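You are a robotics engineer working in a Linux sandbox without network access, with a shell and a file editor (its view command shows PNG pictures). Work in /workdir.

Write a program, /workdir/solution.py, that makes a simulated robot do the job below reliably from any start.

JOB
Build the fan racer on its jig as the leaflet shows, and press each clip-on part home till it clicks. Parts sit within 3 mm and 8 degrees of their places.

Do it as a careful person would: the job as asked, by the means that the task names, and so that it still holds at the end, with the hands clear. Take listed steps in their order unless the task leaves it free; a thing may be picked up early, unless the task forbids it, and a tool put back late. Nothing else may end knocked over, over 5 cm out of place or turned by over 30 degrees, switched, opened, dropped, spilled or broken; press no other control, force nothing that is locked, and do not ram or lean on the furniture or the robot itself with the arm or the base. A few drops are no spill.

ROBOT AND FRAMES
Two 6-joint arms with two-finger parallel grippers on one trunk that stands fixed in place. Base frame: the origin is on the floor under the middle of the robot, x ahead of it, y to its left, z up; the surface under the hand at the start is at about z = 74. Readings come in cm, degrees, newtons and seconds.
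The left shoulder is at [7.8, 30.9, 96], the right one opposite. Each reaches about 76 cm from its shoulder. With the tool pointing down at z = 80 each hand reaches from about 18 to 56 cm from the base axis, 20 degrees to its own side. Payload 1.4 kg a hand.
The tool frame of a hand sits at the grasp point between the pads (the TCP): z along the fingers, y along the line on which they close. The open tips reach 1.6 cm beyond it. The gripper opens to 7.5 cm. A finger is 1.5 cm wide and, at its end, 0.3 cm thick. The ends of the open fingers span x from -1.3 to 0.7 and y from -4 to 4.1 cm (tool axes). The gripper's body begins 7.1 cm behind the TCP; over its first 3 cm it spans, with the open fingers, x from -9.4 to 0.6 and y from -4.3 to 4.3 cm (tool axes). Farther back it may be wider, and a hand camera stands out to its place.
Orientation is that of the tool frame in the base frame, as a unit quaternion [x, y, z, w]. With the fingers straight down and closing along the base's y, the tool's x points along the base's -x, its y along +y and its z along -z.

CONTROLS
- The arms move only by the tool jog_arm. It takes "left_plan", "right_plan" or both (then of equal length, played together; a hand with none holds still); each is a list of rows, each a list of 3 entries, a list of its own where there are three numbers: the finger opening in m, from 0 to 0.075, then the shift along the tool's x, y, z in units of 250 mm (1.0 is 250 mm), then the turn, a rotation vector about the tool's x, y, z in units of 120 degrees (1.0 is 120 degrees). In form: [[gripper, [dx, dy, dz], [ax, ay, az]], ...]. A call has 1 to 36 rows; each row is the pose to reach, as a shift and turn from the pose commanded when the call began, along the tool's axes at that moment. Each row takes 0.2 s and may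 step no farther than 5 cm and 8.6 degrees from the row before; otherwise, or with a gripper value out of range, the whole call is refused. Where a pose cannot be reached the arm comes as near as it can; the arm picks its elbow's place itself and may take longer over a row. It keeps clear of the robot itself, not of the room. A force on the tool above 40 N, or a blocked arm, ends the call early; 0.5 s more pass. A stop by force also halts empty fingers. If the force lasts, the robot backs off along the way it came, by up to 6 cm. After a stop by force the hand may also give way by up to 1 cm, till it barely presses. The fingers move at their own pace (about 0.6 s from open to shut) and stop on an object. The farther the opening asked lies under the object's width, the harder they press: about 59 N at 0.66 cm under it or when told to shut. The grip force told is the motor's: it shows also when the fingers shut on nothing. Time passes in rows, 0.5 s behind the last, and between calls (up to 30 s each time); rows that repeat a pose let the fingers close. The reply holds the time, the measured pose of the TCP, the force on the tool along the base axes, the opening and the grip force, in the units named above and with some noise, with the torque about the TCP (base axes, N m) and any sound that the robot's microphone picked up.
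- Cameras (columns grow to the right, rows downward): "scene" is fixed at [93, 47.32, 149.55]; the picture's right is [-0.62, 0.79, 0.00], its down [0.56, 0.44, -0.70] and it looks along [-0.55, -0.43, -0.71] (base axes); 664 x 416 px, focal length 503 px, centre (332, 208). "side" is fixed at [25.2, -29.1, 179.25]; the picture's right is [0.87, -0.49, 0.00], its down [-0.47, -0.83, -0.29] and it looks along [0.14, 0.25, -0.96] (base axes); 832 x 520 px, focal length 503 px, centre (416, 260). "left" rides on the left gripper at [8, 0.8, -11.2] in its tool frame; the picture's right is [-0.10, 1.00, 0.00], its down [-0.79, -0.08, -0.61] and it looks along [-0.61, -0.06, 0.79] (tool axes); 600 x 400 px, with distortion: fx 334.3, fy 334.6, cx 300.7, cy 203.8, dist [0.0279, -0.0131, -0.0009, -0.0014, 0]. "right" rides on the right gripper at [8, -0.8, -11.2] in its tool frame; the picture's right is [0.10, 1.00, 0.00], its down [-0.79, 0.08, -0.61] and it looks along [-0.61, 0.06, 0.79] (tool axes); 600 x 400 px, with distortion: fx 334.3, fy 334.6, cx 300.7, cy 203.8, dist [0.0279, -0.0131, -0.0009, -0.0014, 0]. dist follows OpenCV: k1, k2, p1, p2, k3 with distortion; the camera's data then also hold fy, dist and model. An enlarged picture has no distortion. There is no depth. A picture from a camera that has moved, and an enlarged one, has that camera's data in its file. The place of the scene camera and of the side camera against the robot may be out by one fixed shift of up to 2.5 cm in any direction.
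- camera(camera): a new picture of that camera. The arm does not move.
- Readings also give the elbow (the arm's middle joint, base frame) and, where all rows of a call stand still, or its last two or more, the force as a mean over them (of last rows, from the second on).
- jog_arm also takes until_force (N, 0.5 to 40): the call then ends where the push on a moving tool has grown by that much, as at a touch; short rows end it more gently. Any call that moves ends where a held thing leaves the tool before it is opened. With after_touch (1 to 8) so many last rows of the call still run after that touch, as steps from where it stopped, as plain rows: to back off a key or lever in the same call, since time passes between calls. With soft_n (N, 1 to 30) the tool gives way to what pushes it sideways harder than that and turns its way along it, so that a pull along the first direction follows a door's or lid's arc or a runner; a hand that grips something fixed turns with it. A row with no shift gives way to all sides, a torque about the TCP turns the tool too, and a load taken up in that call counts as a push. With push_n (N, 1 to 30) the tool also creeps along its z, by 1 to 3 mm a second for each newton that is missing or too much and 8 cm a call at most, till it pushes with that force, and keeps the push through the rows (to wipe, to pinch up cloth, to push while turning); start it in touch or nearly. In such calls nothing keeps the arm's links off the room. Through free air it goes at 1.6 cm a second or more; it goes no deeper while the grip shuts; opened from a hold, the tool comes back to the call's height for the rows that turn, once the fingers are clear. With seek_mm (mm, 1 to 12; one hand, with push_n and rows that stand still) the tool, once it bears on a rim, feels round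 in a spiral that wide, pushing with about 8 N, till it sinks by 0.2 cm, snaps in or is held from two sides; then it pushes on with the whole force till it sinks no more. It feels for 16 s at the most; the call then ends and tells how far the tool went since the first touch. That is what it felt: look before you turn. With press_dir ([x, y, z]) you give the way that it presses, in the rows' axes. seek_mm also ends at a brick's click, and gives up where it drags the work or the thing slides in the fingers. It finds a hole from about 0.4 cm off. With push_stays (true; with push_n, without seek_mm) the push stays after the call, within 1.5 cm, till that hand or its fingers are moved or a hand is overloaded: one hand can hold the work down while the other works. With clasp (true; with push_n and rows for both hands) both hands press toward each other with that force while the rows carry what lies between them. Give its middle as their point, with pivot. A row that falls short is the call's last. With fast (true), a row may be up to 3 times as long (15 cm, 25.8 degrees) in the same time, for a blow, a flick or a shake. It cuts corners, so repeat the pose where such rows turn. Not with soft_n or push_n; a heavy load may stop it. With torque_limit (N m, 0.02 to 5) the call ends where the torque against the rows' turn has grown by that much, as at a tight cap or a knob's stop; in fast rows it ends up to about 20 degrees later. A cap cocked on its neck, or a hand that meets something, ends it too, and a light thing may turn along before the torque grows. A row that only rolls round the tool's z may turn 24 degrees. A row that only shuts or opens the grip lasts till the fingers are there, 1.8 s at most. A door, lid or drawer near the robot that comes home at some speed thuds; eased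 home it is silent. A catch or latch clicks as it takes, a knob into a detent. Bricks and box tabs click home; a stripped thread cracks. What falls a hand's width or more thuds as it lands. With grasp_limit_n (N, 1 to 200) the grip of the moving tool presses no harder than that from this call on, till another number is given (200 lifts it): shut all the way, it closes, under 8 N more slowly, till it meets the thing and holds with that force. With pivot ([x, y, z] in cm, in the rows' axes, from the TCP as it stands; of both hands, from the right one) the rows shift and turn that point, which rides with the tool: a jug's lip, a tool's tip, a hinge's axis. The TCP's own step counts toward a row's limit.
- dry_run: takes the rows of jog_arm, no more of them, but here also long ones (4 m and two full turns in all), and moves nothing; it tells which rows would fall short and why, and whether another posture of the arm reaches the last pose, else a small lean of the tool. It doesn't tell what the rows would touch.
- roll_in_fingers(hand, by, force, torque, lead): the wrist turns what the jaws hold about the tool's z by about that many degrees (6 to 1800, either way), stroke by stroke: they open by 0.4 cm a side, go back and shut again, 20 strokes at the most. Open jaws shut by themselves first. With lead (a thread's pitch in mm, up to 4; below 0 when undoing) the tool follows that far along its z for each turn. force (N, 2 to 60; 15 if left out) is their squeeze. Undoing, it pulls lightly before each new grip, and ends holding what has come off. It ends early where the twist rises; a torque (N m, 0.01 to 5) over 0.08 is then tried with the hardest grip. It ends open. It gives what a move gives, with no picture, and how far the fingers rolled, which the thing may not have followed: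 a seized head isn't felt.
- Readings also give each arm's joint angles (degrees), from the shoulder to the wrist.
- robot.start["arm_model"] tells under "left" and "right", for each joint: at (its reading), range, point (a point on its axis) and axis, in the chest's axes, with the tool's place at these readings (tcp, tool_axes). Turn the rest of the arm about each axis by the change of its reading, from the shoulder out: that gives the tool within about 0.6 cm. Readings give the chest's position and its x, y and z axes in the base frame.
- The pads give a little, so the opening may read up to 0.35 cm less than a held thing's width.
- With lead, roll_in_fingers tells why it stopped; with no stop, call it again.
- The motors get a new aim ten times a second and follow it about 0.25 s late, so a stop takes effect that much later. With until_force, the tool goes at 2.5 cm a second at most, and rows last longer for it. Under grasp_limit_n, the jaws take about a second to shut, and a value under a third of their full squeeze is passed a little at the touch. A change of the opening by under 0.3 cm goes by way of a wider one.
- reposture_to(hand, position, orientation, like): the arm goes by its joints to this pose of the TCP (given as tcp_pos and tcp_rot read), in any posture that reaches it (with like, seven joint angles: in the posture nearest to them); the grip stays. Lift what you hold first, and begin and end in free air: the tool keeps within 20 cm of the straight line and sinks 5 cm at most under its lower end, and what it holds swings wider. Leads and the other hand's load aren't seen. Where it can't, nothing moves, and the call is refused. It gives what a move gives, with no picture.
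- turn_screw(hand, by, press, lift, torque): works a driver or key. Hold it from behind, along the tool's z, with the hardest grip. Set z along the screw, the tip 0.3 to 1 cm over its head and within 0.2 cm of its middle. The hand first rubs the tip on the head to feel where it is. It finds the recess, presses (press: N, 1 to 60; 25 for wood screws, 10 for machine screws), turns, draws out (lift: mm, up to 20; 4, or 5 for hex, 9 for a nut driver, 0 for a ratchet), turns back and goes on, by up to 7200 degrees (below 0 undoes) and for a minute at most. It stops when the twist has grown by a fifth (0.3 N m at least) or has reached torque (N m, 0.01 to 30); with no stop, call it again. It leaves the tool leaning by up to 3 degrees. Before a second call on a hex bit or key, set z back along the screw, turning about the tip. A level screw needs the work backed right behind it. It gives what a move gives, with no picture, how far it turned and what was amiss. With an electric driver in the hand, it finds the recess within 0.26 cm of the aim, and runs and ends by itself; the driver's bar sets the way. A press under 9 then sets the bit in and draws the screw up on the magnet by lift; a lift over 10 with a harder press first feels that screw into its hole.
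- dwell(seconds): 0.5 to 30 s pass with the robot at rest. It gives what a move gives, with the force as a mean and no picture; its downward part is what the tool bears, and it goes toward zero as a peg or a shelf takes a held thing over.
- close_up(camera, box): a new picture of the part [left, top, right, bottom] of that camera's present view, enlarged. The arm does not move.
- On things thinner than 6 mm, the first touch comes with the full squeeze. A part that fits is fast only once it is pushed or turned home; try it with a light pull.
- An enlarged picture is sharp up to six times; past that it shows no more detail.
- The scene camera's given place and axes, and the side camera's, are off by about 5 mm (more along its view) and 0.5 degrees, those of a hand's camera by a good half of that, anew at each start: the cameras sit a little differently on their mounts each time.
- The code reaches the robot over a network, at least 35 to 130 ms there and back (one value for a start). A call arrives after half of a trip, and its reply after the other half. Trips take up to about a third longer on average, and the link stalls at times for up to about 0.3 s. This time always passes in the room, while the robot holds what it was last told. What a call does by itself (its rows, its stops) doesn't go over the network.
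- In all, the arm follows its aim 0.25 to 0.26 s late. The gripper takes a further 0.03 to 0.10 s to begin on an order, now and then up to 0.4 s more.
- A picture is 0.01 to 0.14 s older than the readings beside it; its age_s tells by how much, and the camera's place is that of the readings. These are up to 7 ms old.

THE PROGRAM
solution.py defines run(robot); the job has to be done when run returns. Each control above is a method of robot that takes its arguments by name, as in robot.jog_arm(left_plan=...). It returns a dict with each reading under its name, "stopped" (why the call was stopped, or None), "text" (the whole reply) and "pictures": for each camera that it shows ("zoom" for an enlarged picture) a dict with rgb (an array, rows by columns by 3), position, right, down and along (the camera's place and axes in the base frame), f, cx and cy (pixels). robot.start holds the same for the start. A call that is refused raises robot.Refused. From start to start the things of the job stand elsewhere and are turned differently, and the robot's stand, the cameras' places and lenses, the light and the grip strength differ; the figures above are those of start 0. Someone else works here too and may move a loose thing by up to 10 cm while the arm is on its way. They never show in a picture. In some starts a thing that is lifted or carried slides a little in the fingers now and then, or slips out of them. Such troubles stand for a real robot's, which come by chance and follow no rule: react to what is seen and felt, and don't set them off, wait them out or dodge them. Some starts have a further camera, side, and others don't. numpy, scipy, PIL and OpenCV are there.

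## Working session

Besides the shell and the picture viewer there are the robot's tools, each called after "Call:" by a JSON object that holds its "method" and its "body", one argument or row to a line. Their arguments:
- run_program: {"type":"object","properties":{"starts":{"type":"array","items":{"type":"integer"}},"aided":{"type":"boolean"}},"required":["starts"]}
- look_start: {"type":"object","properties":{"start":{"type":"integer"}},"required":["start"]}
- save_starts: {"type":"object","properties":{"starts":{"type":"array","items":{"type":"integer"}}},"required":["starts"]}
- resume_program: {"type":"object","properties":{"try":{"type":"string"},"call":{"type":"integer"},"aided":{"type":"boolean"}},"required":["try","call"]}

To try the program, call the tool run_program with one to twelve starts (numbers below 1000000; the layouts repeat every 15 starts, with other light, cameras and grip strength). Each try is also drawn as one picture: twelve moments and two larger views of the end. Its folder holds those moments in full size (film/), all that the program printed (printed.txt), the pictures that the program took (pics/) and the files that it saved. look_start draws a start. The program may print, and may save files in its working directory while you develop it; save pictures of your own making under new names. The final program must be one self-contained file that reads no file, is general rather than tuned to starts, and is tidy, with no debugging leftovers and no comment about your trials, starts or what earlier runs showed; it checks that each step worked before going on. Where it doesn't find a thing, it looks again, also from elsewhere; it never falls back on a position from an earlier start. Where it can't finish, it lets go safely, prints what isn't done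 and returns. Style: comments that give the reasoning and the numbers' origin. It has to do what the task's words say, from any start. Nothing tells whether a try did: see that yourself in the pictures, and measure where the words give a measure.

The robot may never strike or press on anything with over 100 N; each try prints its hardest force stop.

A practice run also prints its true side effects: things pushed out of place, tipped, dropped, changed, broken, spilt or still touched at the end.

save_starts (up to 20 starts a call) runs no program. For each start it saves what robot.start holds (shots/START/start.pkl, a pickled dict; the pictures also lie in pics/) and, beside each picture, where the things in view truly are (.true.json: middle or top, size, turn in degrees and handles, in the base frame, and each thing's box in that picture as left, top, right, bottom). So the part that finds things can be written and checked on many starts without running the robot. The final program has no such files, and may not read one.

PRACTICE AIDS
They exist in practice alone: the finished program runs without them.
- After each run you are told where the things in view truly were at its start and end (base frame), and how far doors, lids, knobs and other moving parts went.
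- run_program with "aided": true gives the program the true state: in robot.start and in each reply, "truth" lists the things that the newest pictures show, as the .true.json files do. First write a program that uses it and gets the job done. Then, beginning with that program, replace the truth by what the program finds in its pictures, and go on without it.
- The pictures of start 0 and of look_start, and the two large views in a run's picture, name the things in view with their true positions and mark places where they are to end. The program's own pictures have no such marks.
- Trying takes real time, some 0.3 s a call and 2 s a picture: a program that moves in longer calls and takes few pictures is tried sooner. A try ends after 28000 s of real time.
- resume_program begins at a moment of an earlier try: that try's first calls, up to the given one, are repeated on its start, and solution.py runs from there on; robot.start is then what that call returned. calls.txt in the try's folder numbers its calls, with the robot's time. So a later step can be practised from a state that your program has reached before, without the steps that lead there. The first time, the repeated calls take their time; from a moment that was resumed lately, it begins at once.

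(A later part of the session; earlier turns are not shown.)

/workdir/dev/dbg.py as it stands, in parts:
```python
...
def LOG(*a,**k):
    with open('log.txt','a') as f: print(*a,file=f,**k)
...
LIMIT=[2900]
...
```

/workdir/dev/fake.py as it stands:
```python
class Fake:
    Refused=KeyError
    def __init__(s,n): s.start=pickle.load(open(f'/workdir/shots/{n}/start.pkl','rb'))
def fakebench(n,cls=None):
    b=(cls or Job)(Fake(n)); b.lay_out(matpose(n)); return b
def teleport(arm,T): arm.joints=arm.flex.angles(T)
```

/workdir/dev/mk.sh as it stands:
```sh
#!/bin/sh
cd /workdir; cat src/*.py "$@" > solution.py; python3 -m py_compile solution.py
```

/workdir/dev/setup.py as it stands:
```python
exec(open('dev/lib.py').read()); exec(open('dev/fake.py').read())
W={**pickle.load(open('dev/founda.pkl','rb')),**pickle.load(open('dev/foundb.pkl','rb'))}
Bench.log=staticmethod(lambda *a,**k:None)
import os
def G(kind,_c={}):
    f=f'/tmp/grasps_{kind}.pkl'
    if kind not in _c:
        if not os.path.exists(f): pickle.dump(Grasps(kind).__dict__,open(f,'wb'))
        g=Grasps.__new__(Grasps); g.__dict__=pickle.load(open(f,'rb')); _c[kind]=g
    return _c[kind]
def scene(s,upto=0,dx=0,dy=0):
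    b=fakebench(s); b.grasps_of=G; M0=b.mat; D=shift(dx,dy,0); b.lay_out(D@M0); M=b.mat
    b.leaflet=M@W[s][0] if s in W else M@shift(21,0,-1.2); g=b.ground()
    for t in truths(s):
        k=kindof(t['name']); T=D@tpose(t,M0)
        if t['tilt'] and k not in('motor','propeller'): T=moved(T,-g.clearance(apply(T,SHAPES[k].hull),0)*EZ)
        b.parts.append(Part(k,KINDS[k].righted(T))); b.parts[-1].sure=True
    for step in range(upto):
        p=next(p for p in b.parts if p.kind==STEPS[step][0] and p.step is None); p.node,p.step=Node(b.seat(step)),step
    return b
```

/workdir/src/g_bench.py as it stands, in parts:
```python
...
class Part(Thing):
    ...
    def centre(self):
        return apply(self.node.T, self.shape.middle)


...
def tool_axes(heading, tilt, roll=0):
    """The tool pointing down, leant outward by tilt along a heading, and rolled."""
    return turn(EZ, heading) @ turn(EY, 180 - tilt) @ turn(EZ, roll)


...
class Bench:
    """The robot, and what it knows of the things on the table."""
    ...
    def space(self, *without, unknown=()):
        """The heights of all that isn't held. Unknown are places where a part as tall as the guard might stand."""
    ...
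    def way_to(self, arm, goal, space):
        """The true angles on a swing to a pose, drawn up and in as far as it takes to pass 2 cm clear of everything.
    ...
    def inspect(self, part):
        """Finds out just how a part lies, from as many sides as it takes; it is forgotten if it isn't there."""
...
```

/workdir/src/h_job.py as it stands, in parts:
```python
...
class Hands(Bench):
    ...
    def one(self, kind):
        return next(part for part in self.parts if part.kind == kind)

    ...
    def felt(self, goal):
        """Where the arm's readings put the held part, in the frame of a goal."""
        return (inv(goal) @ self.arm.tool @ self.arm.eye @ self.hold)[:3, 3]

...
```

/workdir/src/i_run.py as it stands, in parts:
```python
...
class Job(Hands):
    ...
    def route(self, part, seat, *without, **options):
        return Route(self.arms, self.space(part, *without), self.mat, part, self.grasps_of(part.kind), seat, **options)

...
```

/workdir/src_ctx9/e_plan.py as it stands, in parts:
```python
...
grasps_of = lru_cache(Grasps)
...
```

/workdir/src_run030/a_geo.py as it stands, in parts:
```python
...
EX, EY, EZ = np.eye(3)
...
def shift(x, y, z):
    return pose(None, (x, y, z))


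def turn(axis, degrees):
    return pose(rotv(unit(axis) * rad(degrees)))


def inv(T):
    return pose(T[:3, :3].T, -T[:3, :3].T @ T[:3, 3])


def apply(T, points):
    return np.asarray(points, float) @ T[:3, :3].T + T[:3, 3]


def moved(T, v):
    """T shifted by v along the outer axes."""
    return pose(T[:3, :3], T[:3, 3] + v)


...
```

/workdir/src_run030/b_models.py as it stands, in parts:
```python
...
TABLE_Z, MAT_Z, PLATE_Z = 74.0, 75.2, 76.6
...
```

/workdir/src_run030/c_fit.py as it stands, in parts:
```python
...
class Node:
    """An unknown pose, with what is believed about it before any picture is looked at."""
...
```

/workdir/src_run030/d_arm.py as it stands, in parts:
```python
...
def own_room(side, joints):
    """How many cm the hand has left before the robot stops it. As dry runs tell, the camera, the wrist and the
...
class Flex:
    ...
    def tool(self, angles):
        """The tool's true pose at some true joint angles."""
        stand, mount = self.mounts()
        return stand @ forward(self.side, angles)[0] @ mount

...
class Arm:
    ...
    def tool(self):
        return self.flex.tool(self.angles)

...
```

```bash
cd /workdir && cat > dev/t63.py <<'EOF'
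exec(open('dev/setup.py').read())
b=scene(6,14); a=b.arms[0]; a.joints=np.array([-55,15,152,-5,72,-64.]); b.arm=a; a.opening=a.width=2.5
print(a.tool.round(2)); f=b.one('fin'); f.node=Node(b.mat@shift(-10,31,0)@turn(EZ,-60)); print(f.centre)
Bench.log=staticmethod(print)
for goal in (moved(tool_axes(30,10),(29,44,101)),moved(tool_axes(0,6),(36,21,88))):
    w=b.way_to(a,goal,b.space()); print(own_room('left',w).round(1)); print(w[:5].round())
EOF
python3 dev/t63.py
cat > dev/xp.py <<'EOF'
LIMIT[0]=1100
Job.left=property(lambda self:[s for s in range(10,14) if all(p.step!=s for p in self.parts)])
MODES={(60,-10):'A',(55,5):'A',(50,0):'A',(55,0):'B',(50,-10):'B',(50,-5):'C',(55,-5):'C',(50,5):'C',(60,0):'B'}
_att=Job.attempt
def _attempt(self,step):
    if step==13:
        mode=MODES.get(tuple(int(v) for v in (self.car[:2,3]/5).round()*5),'A'); g=self.grasps_of('propeller'); n=self.__dict__.setdefault('xn',0)
        if not hasattr(g,'w0'): g.w0=g.weakness.copy()
        chord,tips,three=g.width<3,g.width>6,(g.width>3)&(g.width<6)
        p=next((p for p in self.parts if p.kind=='propeller'),None); onpost=p is not None and p.centre[2]>MAT_Z+1.1 and p.centre[1]<self.mat[1,3]-28
        LOG('MODE',mode,'onpost',onpost)
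        if mode=='A' and onpost: g.weakness=g.w0+20*~chord-4*chord
        elif mode!='A' and onpost:
            g.weakness=g.w0+20*~tips-5*tips
            if not p.sure: self.inspect(p)
            p.doubted=True
        elif not n:
            self.xn=1; g.weakness=g.w0+(20*tips if mode=='C' else 20*~tips-4*tips if mode=='B' else 0)
            if p is not None and not p.sure: self.inspect(p)
            if p is not None: p.doubted=False
    return _att(self,step)
Job.attempt=_attempt
_take=Job.take
def _tk(self,route):
    _take(self,route)
    if route.part.kind=='propeller': LOG(' grasp',self.grasp,'toolz in part',route.grasps.tool[self.grasp][:3,2])
Job.take=_tk
_press=Job.press
def _pr(self,goal,snaps):
    r=_press(self,goal,snaps)
    if self.held.kind=='propeller': LOG(' carxy',(apply(inv(self.car),apply(goal,self.felt(goal))))[1:],end='')
    return r
Job.press=_pr
EOF
dev/mk.sh dev/dbg.py dev/xp.py
```

```text
[[-0.32 -0.45  0.83 31.37]
 [-0.03  0.88  0.47 19.21]
 [-0.95  0.12 -0.29 82.88]
 [ 0.    0.    0.    1.  ]]
[35.81  20.408 78.825]
[1.7 2.7 3.8 4.7 5.6 6.4 7.6 9.2 8.7 7.5 6.3 5.  6.8]
[[-53.  11. 148.  -0.  71. -63.]
 [-47.  10. 145.   5.  66. -58.]
 [-41.   9. 141.  11.  60. -53.]
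 [-34.   7. 137.  16.  55. -48.]
 [-27.   6. 133.  22.  49. -43.]]
[ 1.7  2.9  3.   2.8  2.6  2.5  2.5  2.9  3.7  4.9  6.4  8.1  7.7 10.5 10.8]
[[-55.   9. 148.   0.  72. -64.]
 [-55.   2. 145.   5.  72. -64.]
 [-52.   1. 142.   9.  67. -61.]
 [-49.   1. 140.  13.  62. -57.]
 [-46.   1. 137.  17.  55. -53.]]
```

Call:
{"method": "run_program", "body": {
  "starts": [11,10,2,0,4,1,14,12],
  "aided": true
}}

```text
start 11: the program ran to its end; ended at 1101 s after 849 calls; force stops 0; side effects: racer propeller is still touched; picture: runs/031_start11/film.png
truly, at the start (base frame, cm): racer wheel set middle [69.2, 26.7, 76.6], turned 134.0 degrees; racer wheel set middle [49.8, 10.8, 77.1], turned 173.0 degrees; racer battery middle [46.9, 26.0, 76.0], turned 90.0 degrees; racer motor middle [65.5, -40.8, 76.6], turned -180.0 degrees; axle keeper middle [70.1, 7.0, 75.9], turned 174.0 degrees; axle keeper middle [40.9, 10.9, 75.9], turned 81.0 degrees; bumper middle [56.3, 25.9, 76.2], turned -128.0 degrees; marker lamp middle [54.1, -8.7, 76.1], turned 165.0 degrees; marker lamp middle [66.5, 8.1, 76.1], turned -79.0 degrees; battery strap middle [43.3, -11.9, 76.3], turned 176.0 degrees; power jumper middle [43.9, 0.4, 76.2], turned 3.0 degrees; motor pylon middle [40.9, -44.9, 77.2], turned 141.0 degrees; motor clamp middle [39.4, -21.9, 76.1], turned 51.0 degrees; pink propeller middle [56.2, -40.0, 76.7], turned -90.0 degrees; fan guard middle [55.0, -32.0, 79.4], turned -90.0 degrees; tail fin middle [49.0, -6.6, 78.9], turned 100.0 degrees
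truly, at the end (base frame, cm): racer wheel set middle [69.2, 26.7, 76.6], turned 134.0 degrees; racer wheel set middle [49.8, 10.8, 77.1], turned 173.0 degrees; racer battery middle [46.9, 26.0, 76.0], turned 90.0 degrees; racer motor middle [59.9, -16.0, 81.1], turned 27.0 degrees; axle keeper middle [70.1, 7.0, 75.9], turned 174.0 degrees; axle keeper middle [40.9, 10.9, 75.9], turned 81.0 degrees; bumper middle [56.3, 25.9, 76.2], turned -128.0 degrees; marker lamp middle [54.1, -8.7, 76.1], turned 165.0 degrees; marker lamp middle [66.5, 8.1, 76.1], turned -79.0 degrees; battery strap middle [43.3, -11.9, 76.3], turned 176.0 degrees; power jumper middle [43.9, 0.4, 76.2], turned 3.0 degrees; motor pylon middle [60.0, -15.6, 78.7], turned -91.0 degrees; motor clamp middle [60.0, -15.6, 81.4], turned 89.0 degrees; pink propeller middle [58.5, -22.4, 80.3], turned -178.0 degrees; fan guard middle [46.4, -29.0, 79.4], turned -91.0 degrees; tail fin middle [49.0, -6.6, 78.9], turned 100.0 degrees
abort

start 10: the program ran to its end; ended at 587 s after 420 calls; force stops 0; side effects: none; picture: runs/031_start10/film.png
truly, at the start (base frame, cm): racer wheel set middle [57.9, 39.3, 77.1], turned -171.0 degrees; racer wheel set middle [46.0, 44.9, 76.5], turned -151.0 degrees; racer battery middle [58.1, -13.7, 76.0], turned -100.0 degrees; racer motor middle [60.5, -25.8, 76.6], turned -180.0 degrees; axle keeper middle [44.6, 29.9, 75.9], turned 157.0 degrees; axle keeper middle [36.9, 2.7, 75.9], turned 153.0 degrees; bumper middle [52.2, 41.2, 76.2], turned 10.0 degrees; marker lamp middle [36.2, 15.5, 76.1], turned 112.0 degrees; marker lamp middle [64.2, 1.1, 76.1], turned 42.0 degrees; battery strap middle [32.3, 36.9, 74.8], turned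 -177.0 degrees; power jumper middle [32.9, -17.6, 74.7], turned -27.0 degrees; motor pylon middle [36.2, -10.9, 77.2], turned 32.0 degrees; motor clamp middle [64.8, 8.2, 76.7], turned 106.0 degrees; pink propeller middle [51.2, -25.0, 76.7], turned -90.0 degrees; fan guard middle [50.0, -17.0, 79.4], turned -90.0 degrees; tail fin middle [46.4, -33.8, 77.7], turned 162.0 degrees
truly, at the end (base frame, cm): racer wheel set middle [57.9, 39.3, 77.1], turned -171.0 degrees; racer wheel set middle [50.3, 48.4, 75.9], turned 32.0 degrees; racer battery middle [58.1, -13.7, 76.0], turned -100.0 degrees; racer motor middle [54.9, -1.0, 81.0], turned 170.0 degrees; axle keeper middle [44.6, 29.9, 75.9], turned 157.0 degrees; axle keeper middle [36.9, 2.7, 75.9], turned 153.0 degrees; bumper middle [52.2, 41.2, 76.2], turned 9.0 degrees; marker lamp middle [36.2, 15.5, 76.1], turned 112.0 degrees; marker lamp middle [64.2, 1.1, 76.1], turned 42.0 degrees; battery strap middle [32.3, 36.9, 74.8], turned -177.0 degrees; power jumper middle [32.9, -17.6, 74.7], turned -27.0 degrees; motor pylon middle [55.0, -0.6, 78.6], turned -90.0 degrees; motor clamp middle [55.0, -0.6, 81.3], turned 90.0 degrees; pink propeller middle [55.5, -3.6, 81.1], turned -178.0 degrees; fan guard middle [42.3, -12.2, 79.4], turned -30.0 degrees; tail fin middle [46.4, -33.8, 77.7], turned 162.0 degrees
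The fan racer is built.

start 2: the program ran to its end; ended at 711 s after 516 calls; force stops 0; side effects: none; picture: runs/031_start2/film.png
truly, at the start (base frame, cm): racer wheel set middle [38.0, 39.9, 76.6], turned 179.0 degrees; racer wheel set middle [53.2, 38.2, 76.6], turned 127.0 degrees; racer battery middle [31.7, -19.3, 76.0], turned -121.0 degrees; racer motor middle [55.5, -30.8, 76.6], turned -180.0 degrees; axle keeper middle [38.8, 30.0, 75.9], turned -76.0 degrees; axle keeper middle [43.8, 32.2, 75.9], turned 29.0 degrees; bumper middle [27.5, 15.8, 75.0], turned -10.0 degrees; marker lamp middle [44.3, 37.9, 74.9], turned -167.0 degrees; marker lamp middle [31.1, 8.9, 76.1], turned -170.0 degrees; battery strap middle [43.1, 5.4, 76.3], turned 155.0 degrees; power jumper middle [57.8, -4.3, 76.2], turned 67.0 degrees; motor pylon middle [58.9, 3.6, 77.2], turned 97.0 degrees; motor clamp middle [32.4, -1.4, 76.7], turned 43.0 degrees; pink propeller middle [46.2, -30.0, 76.7], turned -90.0 degrees; fan guard middle [45.0, -22.0, 79.4], turned -90.0 degrees; tail fin middle [60.1, -34.3, 78.9], turned -92.0 degrees
truly, at the end (base frame, cm): racer wheel set middle [38.0, 39.9, 76.6], turned 179.0 degrees; racer wheel set middle [53.2, 38.2, 76.6], turned 127.0 degrees; racer battery middle [31.7, -19.3, 76.0], turned -121.0 degrees; racer motor middle [50.0, -6.0, 81.0], turned 166.0 degrees; axle keeper middle [38.8, 30.0, 75.9], turned -76.0 degrees; axle keeper middle [43.8, 32.2, 75.9], turned 29.0 degrees; bumper middle [27.5, 15.8, 75.0], turned -10.0 degrees; marker lamp middle [44.3, 37.9, 74.9], turned -167.0 degrees; marker lamp middle [31.1, 8.9, 76.1], turned -170.0 degrees; battery strap middle [43.1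, 5.4, 76.3], turned 155.0 degrees; power jumper middle [57.8, -4.3, 76.2], turned 67.0 degrees; motor pylon middle [50.0, -5.6, 78.6], turned -90.0 degrees; motor clamp middle [50.0, -5.6, 81.3], turned 90.0 degrees; pink propeller middle [50.5, -8.6, 81.0], turned -179.0 degrees; fan guard middle [38.3, -11.0, 79.4], turned 0.0 degrees; tail fin middle [60.1, -34.3, 78.9], turned -92.0 degrees
The fan racer is built.

start 0: the program ran to its end; ended at 773 s after 524 calls; force stops 0; side effects: none; picture: runs/031_start0/film.png
truly, at the start (base frame, cm): racer wheel set middle [35.4, 36.5, 76.6], turned 177.0 degrees; racer wheel set middle [43.2, 37.4, 76.6], turned 122.0 degrees; racer battery middle [46.4, 15.6, 76.0], turned -143.0 degrees; racer motor middle [60.5, -30.8, 76.6], turned -180.0 degrees; axle keeper middle [39.1, 5.2, 75.9], turned -171.0 degrees; axle keeper middle [36.0, 27.9, 75.9], turned 4.0 degrees; bumper middle [63.0, 11.9, 76.2], turned 43.0 degrees; marker lamp middle [47.9, 0.7, 76.1], turned 125.0 degrees; marker lamp middle [46.2, 20.2, 76.1], turned -173.0 degrees; battery strap middle [35.7, 17.7, 76.3], turned -119.0 degrees; power jumper middle [49.7, 4.2, 76.2], turned -106.0 degrees; motor pylon middle [69.1, -25.8, 76.0], turned 158.0 degrees; motor clamp middle [49.6, -37.7, 76.1], turned 34.0 degrees; pink propeller middle [51.2, -30.0, 76.7], turned -90.0 degrees; fan guard middle [50.0, -22.0, 79.4], turned -90.0 degrees; tail fin middle [40.3, -45.3, 74.5], turned 179.0 degrees
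truly, at the end (base frame, cm): racer wheel set middle [35.4, 36.5, 76.6], turned 177.0 degrees; racer wheel set middle [43.2, 37.3, 76.6], turned 122.0 degrees; racer battery middle [46.4, 15.6, 76.0], turned -143.0 degrees; racer motor middle [54.8, -6.0, 81.0], turned 178.0 degrees; axle keeper middle [39.1, 5.2, 75.9], turned -171.0 degrees; axle keeper middle [36.0, 27.9, 75.9], turned 4.0 degrees; bumper middle [63.0, 11.9, 76.2], turned 43.0 degrees; marker lamp middle [47.9, 0.7, 76.1], turned 125.0 degrees; marker lamp middle [46.2, 20.2, 76.1], turned -173.0 degrees; battery strap middle [35.7, 17.7, 76.3], turned -119.0 degrees; power jumper middle [49.7, 4.2, 76.2], turned -106.0 degrees; motor pylon middle [55.0, -5.6, 78.6], turned -90.0 degrees; motor clamp middle [55.0, -5.6, 81.3], turned 91.0 degrees; pink propeller middle [55.0, -8.6, 80.5], turned -180.0 degrees; fan guard middle [50.1, -17.2, 75.8], turned 89.0 degrees; tail fin middle [40.3, -45.3, 74.5], turned 179.0 degrees
The fan racer is built.

start 4: the program ran to its end; ended at 832 s after 686 calls; force stops 0; side effects: none; picture: runs/031_start4/film.png
truly, at the start (base frame, cm): racer wheel set middle [43.9, 26.7, 76.6], turned 30.0 degrees; racer wheel set middle [57.7, 16.1, 77.1], turned -128.0 degrees; racer battery middle [37.0, -11.7, 76.0], turned -65.0 degrees; racer motor middle [55.5, -40.8, 76.6], turned -180.0 degrees; axle keeper middle [31.4, -11.7, 75.9], turned -159.0 degrees; axle keeper middle [39.5, 11.4, 75.9], turned 167.0 degrees; bumper middle [39.2, -1.0, 76.2], turned 96.0 degrees; marker lamp middle [55.7, 3.3, 76.1], turned -154.0 degrees; marker lamp middle [56.6, 29.3, 74.9], turned 19.0 degrees; battery strap middle [41.3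, 5.3, 76.3], turned 29.0 degrees; power jumper middle [35.5, -49.8, 74.7], turned 152.0 degrees; motor pylon middle [59.1, -18.0, 77.2], turned -156.0 degrees; motor clamp middle [32.6, -26.9, 76.7], turned -57.0 degrees; pink propeller middle [46.2, -40.0, 76.7], turned -90.0 degrees; fan guard middle [45.0, -32.0, 79.4], turned -90.0 degrees; tail fin middle [32.8, -42.2, 78.9], turned -44.0 degrees
truly, at the end (base frame, cm): racer wheel set middle [44.0, 26.7, 76.6], turned 30.0 degrees; racer wheel set middle [57.7, 16.1, 77.1], turned -128.0 degrees; racer battery middle [37.0, -11.7, 76.0], turned -65.0 degrees; racer motor middle [50.0, -16.1, 81.0], turned 179.0 degrees; axle keeper middle [31.4, -11.7, 75.9], turned -159.0 degrees; axle keeper middle [39.5, 11.4, 75.9], turned 167.0 degrees; bumper middle [39.2, -1.0, 76.2], turned 96.0 degrees; marker lamp middle [55.7, 3.3, 76.1], turned -154.0 degrees; marker lamp middle [56.6, 29.3, 74.9], turned 19.0 degrees; battery strap middle [41.3, 5.3, 76.3], turned 29.0 degrees; power jumper middle [35.5, -49.8, 74.7], turned 152.0 degrees; motor pylon middle [50.0, -15.6, 78.6], turned -90.0 degrees; motor clamp middle [50.0, -15.6, 81.3], turned 90.0 degrees; pink propeller middle [36.7, 19.6, 75.7], turned 60.0 degrees; fan guard middle [38.3, -21.9, 79.4], turned -30.0 degrees; tail fin middle [32.8, -42.2, 78.9], turned -44.0 degrees
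Not fitted: propeller
2 of 2 fitted clips are home. The last mishap: None

start 1: the program ran to its end; ended at 1100 s after 910 calls; force stops 0; side effects: none; picture: runs/031_start1/film.png
truly, at the start (base frame, cm): racer wheel set middle [37.9, 36.6, 75.9], turned 161.0 degrees; racer wheel set middle [34.7, 22.1, 77.1], turned 153.0 degrees; racer battery middle [32.4, -26.0, 76.0], turned 73.0 degrees; racer motor middle [55.5, -35.8, 76.6], turned -180.0 degrees; axle keeper middle [57.1, 3.3, 75.9], turned -67.0 degrees; axle keeper middle [28.4, 13.3, 75.5], turned -147.0 degrees; bumper middle [42.7, 1.5, 76.2], turned 173.0 degrees; marker lamp middle [59.3, 26.4, 76.1], turned 23.0 degrees; marker lamp middle [32.7, -9.3, 76.1], turned -40.0 degrees; battery strap middle [34.8, -31.9, 76.3], turned 61.0 degrees; power jumper middle [59.9, -21.5, 76.2], turned 170.0 degrees; motor pylon middle [45.2, -44.0, 76.6], turned 49.0 degrees; motor clamp middle [51.2, -21.5, 76.7], turned -121.0 degrees; pink propeller middle [46.2, -35.0, 76.7], turned -90.0 degrees; fan guard middle [45.0, -27.0, 79.4], turned -90.0 degrees; tail fin middle [44.1, -16.7, 78.9], turned 106.0 degrees
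truly, at the end (base frame, cm): racer wheel set middle [37.9, 36.6, 75.9], turned 161.0 degrees; racer wheel set middle [34.7, 22.1, 77.1], turned 153.0 degrees; racer battery middle [32.4, -26.0, 76.0], turned 73.0 degrees; racer motor middle [50.1, -11.0, 81.0], turned -179.0 degrees; axle keeper middle [57.1, 3.3, 75.9], turned -67.0 degrees; axle keeper middle [28.3, 13.3, 75.5], turned -147.0 degrees; bumper middle [42.7, 1.5, 76.2], turned 173.0 degrees; marker lamp middle [59.3, 26.4, 76.1], turned 23.0 degrees; marker lamp middle [32.7, -9.3, 76.1], turned -40.0 degrees; battery strap middle [34.8, -31.9, 76.3], turned 61.0 degrees; power jumper middle [59.9, -21.5, 76.2], turned 171.0 degrees; motor pylon middle [50.0, -10.6, 78.6], turned 90.0 degrees; motor clamp middle [50.0, -10.6, 81.4], turned -91.0 degrees; pink propeller middle [46.2, -35.0, 76.7], turned -90.0 degrees; fan guard middle [45.0, -27.0, 79.4], turned -90.0 degrees; tail fin middle [44.1, -16.6, 78.9], turned 106.0 degrees
abort

start 14: the program ran to its end; ended at 950 s after 552 calls; force stops 0; side effects: none; picture: runs/031_start14/film.png
truly, at the start (base frame, cm): racer wheel set middle [41.7, 30.4, 77.1], turned 77.0 degrees; racer wheel set middle [62.1, 14.4, 77.1], turned -72.0 degrees; racer battery middle [39.7, 8.7, 76.0], turned 17.0 degrees; racer motor middle [60.5, -35.8, 76.6], turned -180.0 degrees; axle keeper middle [48.9, 29.3, 75.9], turned -44.0 degrees; axle keeper middle [33.4, -2.6, 75.4], turned -177.0 degrees; bumper middle [56.8, 34.6, 75.0], turned -64.0 degrees; marker lamp middle [65.8, 4.8, 76.1], turned 20.0 degrees; marker lamp middle [63.6, -4.2, 76.1], turned 4.0 degrees; battery strap middle [47.7, -1.8, 76.3], turned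 160.0 degrees; power jumper middle [41.4, 18.1, 76.2], turned 120.0 degrees; motor pylon middle [64.4, -44.3, 76.5], turned 65.0 degrees; motor clamp middle [37.9, -35.7, 76.7], turned -21.0 degrees; pink propeller middle [51.2, -35.0, 76.7], turned -90.0 degrees; fan guard middle [50.0, -27.0, 79.4], turned -90.0 degrees; tail fin middle [40.2, -41.6, 78.9], turned -1.0 degrees
truly, at the end (base frame, cm): racer wheel set middle [41.7, 30.4, 77.1], turned 77.0 degrees; racer wheel set middle [62.1, 14.4, 77.1], turned -72.0 degrees; racer battery middle [39.7, 8.7, 76.0], turned 17.0 degrees; racer motor middle [55.3, -11.1, 81.1], turned 170.0 degrees; axle keeper middle [48.9, 29.3, 75.9], turned -44.0 degrees; axle keeper middle [33.3, -2.6, 75.4], turned -177.0 degrees; bumper middle [56.8, 34.6, 75.0], turned -64.0 degrees; marker lamp middle [65.8, 4.8, 76.1], turned 20.0 degrees; marker lamp middle [63.6, -4.2, 76.1], turned 4.0 degrees; battery strap middle [47.7, -1.8, 76.3], turned 160.0 degrees; power jumper middle [41.4, 18.1, 76.2], turned 120.0 degrees; motor pylon middle [55.0, -10.6, 78.6], turned 90.0 degrees; motor clamp middle [37.9, -35.7, 76.7], turned -21.0 degrees; pink propeller middle [51.2, -35.0, 76.7], turned -90.0 degrees; fan guard middle [50.0, -27.0, 79.4], turned -90.0 degrees; tail fin middle [40.2, -41.6, 78.9], turned -1.0 degrees
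Not fitted: motor, clamp, propeller
1 of 1 fitted clips are home. The last mishap: no motor is to be found

start 12: the program ran to its end; ended at 1101 s after 745 calls; force stops 0; side effects: none; picture: runs/031_start12/film.png
truly, at the start (base frame, cm): racer wheel set middle [58.1, 8.5, 77.1], turned 33.0 degrees; racer wheel set middle [36.0, 9.2, 77.1], turned 142.0 degrees; racer battery middle [28.9, -14.3, 75.9], turned -37.0 degrees; racer motor middle [55.5, -25.8, 76.6], turned -180.0 degrees; axle keeper middle [45.7, 40.7, 75.9], turned 5.0 degrees; axle keeper middle [31.1, 37.2, 75.9], turned 23.0 degrees; bumper middle [27.6, 28.4, 75.0], turned 8.0 degrees; marker lamp middle [60.4, 34.1, 76.1], turned -69.0 degrees; marker lamp middle [57.5, 22.3, 76.1], turned 158.0 degrees; battery strap middle [41.0, 21.3, 76.3], turned 66.0 degrees; power jumper middle [48.5, -33.6, 75.0], turned -53.0 degrees; motor pylon middle [60.8, -28.8, 77.2], turned 103.0 degrees; motor clamp middle [39.7, -24.4, 76.7], turned -140.0 degrees; pink propeller middle [46.2, -25.0, 76.7], turned -90.0 degrees; fan guard middle [45.0, -17.0, 79.4], turned -90.0 degrees; tail fin middle [38.4, -31.0, 78.9], turned 16.0 degrees
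truly, at the end (base frame, cm): racer wheel set middle [58.1, 8.5, 77.1], turned 33.0 degrees; racer wheel set middle [36.0, 9.2, 77.1], turned 142.0 degrees; racer battery middle [34.5, 18.1, 76.0], turned -180.0 degrees; racer motor middle [49.8, -1.0, 81.0], turned 180.0 degrees; axle keeper middle [45.7, 40.7, 75.9], turned 5.0 degrees; axle keeper middle [31.1, 37.2, 75.9], turned 23.0 degrees; bumper middle [27.6, 28.4, 75.0], turned 8.0 degrees; marker lamp middle [60.4, 34.1, 76.1], turned -69.0 degrees; marker lamp middle [57.5, 22.3, 76.1], turned 158.0 degrees; battery strap middle [41.0, 21.3, 76.3], turned 66.0 degrees; power jumper middle [48.5, -33.6, 75.0], turned -53.0 degrees; motor pylon middle [50.0, -0.6, 78.6], turned -90.0 degrees; motor clamp middle [50.0, -0.6, 81.3], turned -90.0 degrees; pink propeller middle [35.9, -15.5, 75.7], turned 90.0 degrees; fan guard middle [42.8, -1.4, 75.8], turned 153.0 degrees; tail fin middle [38.5, -31.0, 78.9], turned 16.0 degrees
abort
```

```bash
cd /workdir; for s in 10 2 11; do echo "=== $s"; awk '/^STEP 13/{p=1} p' runs/031_start$s/log.txt | grep -v "^ inspect.*2 views" | cut -c1-400 | head -30; done
```

```text
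=== 10
STEP 13 propeller t=387 cpu=35
MODE A onpost True
 aside guard
 take right cost 12.1 w 1.18/3.5 weak 1.4 tilt 6 [0.58 0.03 0] [0.59 0.04 0] g1.14/24 g1.1/59 off 0.16 sup 0.52 in hand -1.3,0.3,0.0° 0.00,0.18,0.26 65
 h0.44 open +1.21 jump -0.02,0.02,0.12 set down at [ -8. -17.   0.] tilt 0 sup 0.67 -0.4,-0.1,-0.3° -0.19,-0.23,-0.02 67
MODE A onpost True
 gauge 0.42 -1.5,0.4,0.4° 0.06,-0.16,0.02 71
 take right cost 10.6 w 2.45/3.1 weak 1.0 tilt 27 [0.62 0.01 0] [0.67 0.02 1] g2.3/8 g2.2/55 off 0.17 sup 0.52 in hand -2.2,-1.2,-1.5° -0.04,-0.10,0.04 74
 grasp 46 toolz in part [-0.41 -0.18 -0.9 ]
 h0.44 touch clamp left 2.1 at [-0.1 -0.   3. ] z [ 0.6  0.2 -0.8] -0.09,0.02,-0.02 -0.16,-0.01,-0.15 -0.22,-0.04,-0.26 holds [ 0.7 -0.2  6.2] 77
  in [0. 0.] h0.35 h0.36 (0.01,-0.07) <pop jog_arm t=532.8> F0:-0.02,-0.58,0.87 F3:0.10,-0.60,0.91 carxy [0.41 4.54] miss 79
  in [ 0.  -0.1] h0.40 h0.38 (0.00,-0.11) h0.39 (-0.04,-0.00) <snap, snap jog_arm t=551.6> F0:-0.01,-0.14,0.13 carxy [0.02 4.41] HOME 82
 open +0.28 jump -0.10,0.27,0.19 helper -0.20,-0.04,-0.29 [-1.2  0.5  7.9] <pop jog_arm t=555.9> end 0.50 accept 0.14 1.4 0.5,-0.1,1.3° -0.07,-0.08,0.09 83
 TRUE | moto 5.02,0.98,4.40 t90 y176.0 | pylo 4.62,0.98,2.00 t0 y-90.0 | clam 4.62,0.98,4.70 t0 y90.0 | prop 7.62,1.48,4.50 t90 y-179.0
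 touch pylon left 8.4 at [-1.7  1.6  4. ] z [ 0.8  0.5 -0.4] 0.04,-0.01,0.00 <snap jog_arm t=580.2> F3:0.07,-0.10,-0.15 85
END cpu 52.581093967
=== 2
STEP 13 propeller t=533 cpu=43
MODE A onpost True
 aside guard
 take right cost 11.3 w 1.18/3.5 weak 1.3 tilt 6 [0.74 0.03 0] [0.75 0.04 0] g1.19/8 g1.12/58 off 0.13 sup 0.74 in hand 0.1,-0.7,0.9° 0.01,-0.06,-0.15 86
 h0.87 open +1.21 jump 0.00,0.03,0.03 set down at [ -7. -11.   0.] tilt 0 sup 0.74 0.1,-0.1,0.1° -0.15,0.04,-0.00 88
MODE A onpost True
 gauge 0.40 -1.5,0.7,-0.1° -0.05,-0.05,0.01 92
 take right cost 7.8 w 2.45/3.3 weak 1.0 tilt 20 [0.72 0.02 0] [0.65 0.05 1] g2.27/13 g2.2/44 off 0.10 sup 0.57 in hand -0.2,1.0,-8.8° 0.05,-0.11,0.09 95
 grasp 48 toolz in part [-0.35 -0.02 -0.94]
 h0.48 touch clamp left 2.0 at [0.1 0.  3. ] z [ 0.6  0.2 -0.8] <pop jog_arm t=651.1> 0.15,0.15,0.03 0.07,0.07,-0.12 0.03,0.05,-0.25 holds [-0.3  0.3  8. ] 98
  in [0. 0.] h0.48 h0.47 (-0.02,-0.15) h0.47 (-0.06,0.03) <snap jog_arm t=677.1> F0:0.02,-0.09,0.23 carxy [0.04 4.37] HOME 101
 open +0.28 jump 0.13,0.01,0.21 helper 0.03,0.05,-0.24 [-0.9  0.2  7.5] end 0.60 accept 0.16 1.7 -0.4,0.7,-1.5° -0.02,-0.04,0.15 102
 TRUE | moto 5.02,0.08,4.40 t90 y176.0 | pylo 4.62,0.08,2.00 t0 y-90.0 | clam 4.62,0.08,4.70 t0 y90.0 | prop 7.62,0.58,4.40 t90 y180.0
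 touch pylon left 9.4 at [-1.7  1.6  4. ] z [ 0.8  0.5 -0.4] <snap jog_arm t=703.1> 0.04,0.01,-0.03 104
END cpu 55.919146885
=== 11
STEP 13 propeller t=463 cpu=36
MODE A onpost True
 aside guard
 take right cost 12.0 w 1.18/3.5 weak 1.4 tilt 18 [0.60 0.05 0] [0.68 0.06 0] g1.15/22 g1.11/59 off 0.13 sup 0.47 in hand 1.6,-0.1,-0.2° 0.04,-0.06,-0.04 67
 h0.61 open +1.21 jump 0.05,0.04,0.07 set down at [ -9. -19.   0.] tilt 0 sup 0.62 -0.1,-0.3,-0.6° -0.13,0.03,-0.03 69
MODE A onpost True
 gauge 0.44 -1.5,0.3,0.2° 0.04,0.06,0.02 73
 take right cost 11.4 w 2.45/3.1 weak 1.0 tilt 26 [0.61 0.01 0] [0.67 0.01 1] g2.26/12 g2.18/56 off 0.12 sup 0.51 in hand -1.7,-2.1,-0.8° 0.04,0.11,0.09 76
 grasp 46 toolz in part [-0.41 -0.18 -0.9 ]
 h0.40 touch clamp left 3.0 at [ 0. -0.  3.] z [ 0.6  0.6 -0.5] 0.09,0.11,0.06 0.08,0.11,-0.29 <STOP stopped in row 2 (left hand): the arm was blocked (hand on something outside); the command t=589.4> 0.28,0.30,0.27 holds [-0.3 -0.3  0.1] 79
  in [0. 0.] h0.45 h0.37 (0.04,0.02) <pop jog_arm t=608.4> F0:-0.19,-0.19,0.75 F3:0.02,-0.15,0.50 F5:0.18,0.26,-0.78 carxy [-0.17  4.6 ] miss 81
  in [0.  0.1] h0.43 h0.45 (-0.12,0.16) h0.45 (-0.03,-0.00) F0:-0.05,0.12,0.62 F3:-0.09,0.46,-0.15 F5:0.18,0.62,-0.59 carxy [-0.6   4.39] miss 84
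  in [ 0.05 -0.15] h0.44 <regain> h0.49 (-0.41,0.18) h0.42 (0.09,0.06) h0.47 (-0.10,0.20) h0.48 (-0.30,0.18) F0:-0.38,0.18,0.16 F3:-0.40,0.57,-0.21 F5:-0.10,0.62,-0.45 carxy [-0.47  4.36] miss 89
  in [0.05 0.25] h0.49 <regain> h0.46 (0.02,-0.05) F0:-0.17,0.51,-0.03 F3:0.02,0.72,-0.38 F5:0.11,0.75,-0.51 carxy [-0.7   4.29] miss 91
  in [ 0.1  -0.05] h0.49 h0.52 (-0.28,0.16) h0.41 (0.26,-0.20) <regain> h0.47 (-0.06,-0.01) F0:0.10,-0.16,0.64 F3:0.06,-0.01,0.61 F5:0.34,0.33,-0.71 carxy [-0.24  4.68] miss 95
  in [-0.15 -0.05] h0.42 <regain> h0.48 (-0.21,0.14) <regain> h0.48 (-0.00,0.10) h0.48 (-0.07,-0.01) F0:-0.45,0.21,0.06 F3:-0.40,0.51,-0.15 F5:-0.33,0.53,-0.27 carxy [-0.53  4.03] miss 99
  in [0.1  0.25] h0.50 h0.41 (0.09,-0.03) h0.48 (-0.37,0.26) <regain> h0.46 (-0.06,0.03) F0:-0.09,0.12,0.69 F3:-0.07,0.24,0.67 F5:0.14,0.78,-0.61 carxy [-0.68  4.54] miss 103
  in [-0.05 -0.3 ] h0.44 <regain> h0.46 (-0.06,-0.02) F0:-0.18,-0.42,0.79 F3:-0.00,-0.37,0.53 F5:0.65,-0.27,-0.11 carxy [0.23 5.09] miss 105
  in [0.25 0.05] h0.46 <regain> h0.42 (-0.12,0.10) h0.43 (-0.24,0.09) h0.44 (0.04,0.06) F0:0.23,0.08,0.59 F3:0.18,0.21,0.53 F5:0.51,0.55,-0.59 carxy [-0.62  4.59] miss 109
  in [0.   0.35] h0.46 <regain> h0.46 (-0.44,0.17) h0.47 (-0.10,0.15) <regain> h0.47 (-0.15,-0.05) h0.48 (0.02,-0.06) F0:-0.13,0.26,0.68 F3:-0.03,0.30,0.63 F5:0.05,0.65,-0.36 carxy [-0.54  4.18] miss 114
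  in [-0.25 -0.05] h0.46 <regain> h0.45 (-0.36,0.15) h0.43 (0.03,0.03) F0:-0.44,0.12,-0.04 F3:-0.40,0.29,-0.19 F5:-0.01,0.32,-0.67 carxy [-0.24  4.32] miss 117
  in [ 0.15 -0.25] h0.41 h0.43 (0.16,0.02) <regain> h0.47 (-0.33,0.19) h0.48 (-0.43,0.21) h0.50 (-0.34,0.18) F0:-0.07,-0.30,0.58 F3:-0.05,-0.11,0.53 F5:0.19,0.24,-0.72 carxy [-0.17  4.39] miss 122
 helper 0.25,0.29,0.16 [-0.3  0.1  0.5]ABORT
```

```bash
cd /workdir && for s in 1 14; do echo "=== $s"; awk '/^STEP 10/{p=1} p' runs/031_start$s/log.txt | cut -c1-300 | head -24; done
```

```text
=== 1
STEP 10 pylon t=129 cpu=13
 inspect pylon 2 views sup 0.48 margin 0.31 at [ -0.3 -38.9   1.4] tilt 20 23
 take right cost 4.1 w 4.52/6.8 weak 1.4 tilt 23 [0.45 0.04 0] [0.48 0.03 0] g4.52/11 g4.47/52 off 0.13 sup 0.43 in hand -0.0,0.0,0.7° 0.01,-0.01,-0.01 26
 h0.46  in [0. 0.] h0.44 h0.43 (-0.05,-0.00) <snap jog_arm t=191.8> F0:0.01,-0.05,-0.04 HOME 29
 open +1.21 jump 0.03,-0.02,0.04 end 0.51 accept 0.03 0.2 0.0,0.1,0.2° -0.01,0.02,-0.01 30
 TRUE | pylo 7.12,-0.52,2.00 t0 y90.0
STEP 11 motor t=196 cpu=26
 inspect motor 2 views sup 0.46 margin 0.13 at [ 10.  -30.8   1.4] tilt 1 32
 take right cost 10.2 w 2.76/5.1 weak 3.1 tilt 7 [0.39 0.06 1] [0.45 0.04 1] g2.7/11 g2.64/51 off 0.10 sup 0.51 in hand 0.1,2.7,0.3° 0.03,-0.03,0.03 35
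 h0.43  in [0. 0.] (noslid 0.25>0.34 0.13 5) h0.25 (noslid 0.29>0.35 0.15 5) h0.29 (0.02,0.01) F0:-0.01,-0.16,0.60 F3:0.03,-0.21,0.62 F6:0.06,-0.24,0.67 miss 38
  in [0.   0.05] (noslid 0.31>0.31 0.19 5) h0.31 (noslid 0.36>0.38 0.15 4) h0.36 (0.12,0.12) (noslid 0.34>0.36 0.15 4) h0.34 (-0.00,0.04) F0:-0.02,-0.03,0.63 F3:0.01,-0.11,0.67 F6:-0.00,-0.08,0.71 miss 41
  in [0.15 0.05] (noslid 0.33>0.34 0.18 5) h0.33 h0.39 SLID 0.35 -0.0,-5.5,0.1° -0.03,-0.03,-0.27 43
 (0.04,0.17) h0.34 (-0.03,-0.14) h0.33 (0.10,0.00) h0.31 (0.07,-0.05) F0:0.11,-0.14,0.41 snug 0.39,-0.26,0.35 HOME 46
 open +1.21 jump -0.01,0.05,-0.01 end 0.26 accept 0.38 0.7 7.5,-0.3,0.7° 0.34,-0.17,0.03 47
 gauge 0.50 1.9,-4.3,-0.5° 0.39,-0.19,0.15 51
 TRUE | moto 7.92,-0.72,4.60 t85 y-91.0 | pylo 7.12,-0.52,2.00 t0 y90.0
 inspect motor 2 views sup 0.51 margin 0.13 at [ 4.3 -6.4  6. ] tilt 5 53
 accept 0.46 4.9 -0.0,-4.8,-0.9° 0.37,-0.21,0.16 53
 gauge 0.48 1.1,-4.4,-0.5° 0.38,-0.20,0.15 57
 TRUE | moto 7.92,-0.72,4.60 t85 y-91.0 | pylo 7.12,-0.52,2.00 t0 y90.0
 take right cost 8.0 w 2.76/5.1 weak 2.3 tilt 14 [0.62 0.07 1] [0.56 0.06 1] g2.7/11 g2.64/51 off 0.04 sup 0.42 in hand 0.0,0.0,0.5° 0.02,-0.01,-0.02 60
 h0.54  in [0. 0.] h0.55 h0.51 (0.14,-0.04) h0.53 (0.06,-0.07) h0.52 (0.15,0.05) h0.54 (0.04,0.00) F0:-0.14,-0.07,0.38 snug 0.06,-0.14,0.24 HOME 66
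 open +1.21 jump -0.01,-0.01,-0.01 end 0.46 accept 0.20 6.2 -0.8,6.2,0.5° 0.04,-0.12,0.16 67
 gauge 0.43 -1.9,5.6,0.5° 0.05,-0.12,0.18 71
=== 14
STEP 10 pylon t=108 cpu=12
 inspect pylon 2 views sup 0.48 margin 0.14 at [ 13.9 -39.3   1.3] tilt 23 22
 take right cost 4.9 w 4.52/6.8 weak 1.4 tilt 37   (unlocked 0.81/11 0.00/0 doubt 1.1) 23
 [0.49 0.02 0]   (unlocked 0.82/14 0.00/0 doubt 1.1) 24
 [0.52 0.06 0] g4.52/7 g4.47/53 off 0.06 sup 0.44 in hand -0.3,-0.2,-0.0° 0.00,0.04,0.10 25
 h0.51  in [0. 0.] h0.48 h0.47 (0.03,0.01) F0:-0.03,0.03,0.11 <snap jog_arm t=167.0> F3:-0.03,-0.07,0.01 HOME 28
 open +1.21 jump 0.11,-0.03,-0.05 end 0.52 accept 0.02 0.1 0.1,0.1,-0.0° -0.01,0.01,0.02 29
 TRUE | pylo 6.62,-0.52,2.00 t0 y90.0
STEP 11 motor t=172 cpu=20
 inspect motor 2 views sup 0.49 margin 0.33 at [ 10.  -30.8   1.4] tilt 1 31
 take right cost 13.7 w 4.37/6.7 weak 6.2 tilt 30 [0.55 0.02 0] [0.52 0.02 1] g3.77/6 g3.71/52 off 0.17 sup 0.33 in hand -0.2,4.4,7.9° -0.17,0.09,-0.30 34
 (noslid 0.26>0.44 0.28 7) h0.26  in [0. 0.] (noslid 0.34>0.58 0.27 8) h0.34 (noslid 0.30>0.54 0.27 7) h0.30 (0.02,-0.06) F0:0.10,-0.23,0.51 F3:0.09,-0.25,0.54 F6:0.08,-0.31,0.50 snug 0.23,-0.31,0.36 HOME 37
 open +1.21 jump 0.00,-0.01,0.00 end 0.41 accept 0.32 5.8 0.9,4.9,-3.0° 0.12,0.23,0.20 38
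 gauge 0.44 0.0,4.9,-3.1° 0.12,0.26,0.16 42
 TRUE | moto 7.12,-0.22,4.50 t95 y170.0 | pylo 6.62,-0.52,2.00 t0 y90.0
 inspect motor 5 views sup 0.13 margin 0.05 at [ 4.1 -5.7  6.7] tilt 34 47
   LOST motor [ 4.76 -6.11  5.91]
 TROUBLE the motor isn't where it was thought to be 47
survey 13: 5 views [] missing ['motor']
   (astray 0.67) [ -7.  22. 104.  43. -16. -92.] [ 0.4  0.5 -0.1 -0.1 -0.5 -0.5]
survey 100: 17 views  missing []
   (unlocked 0.00/0 0.00/0 doubt 1.2) 70
   (unlocked 0.00/0 0.00/0 doubt 1.2) 71
 inspect motor 2 views None 71
```

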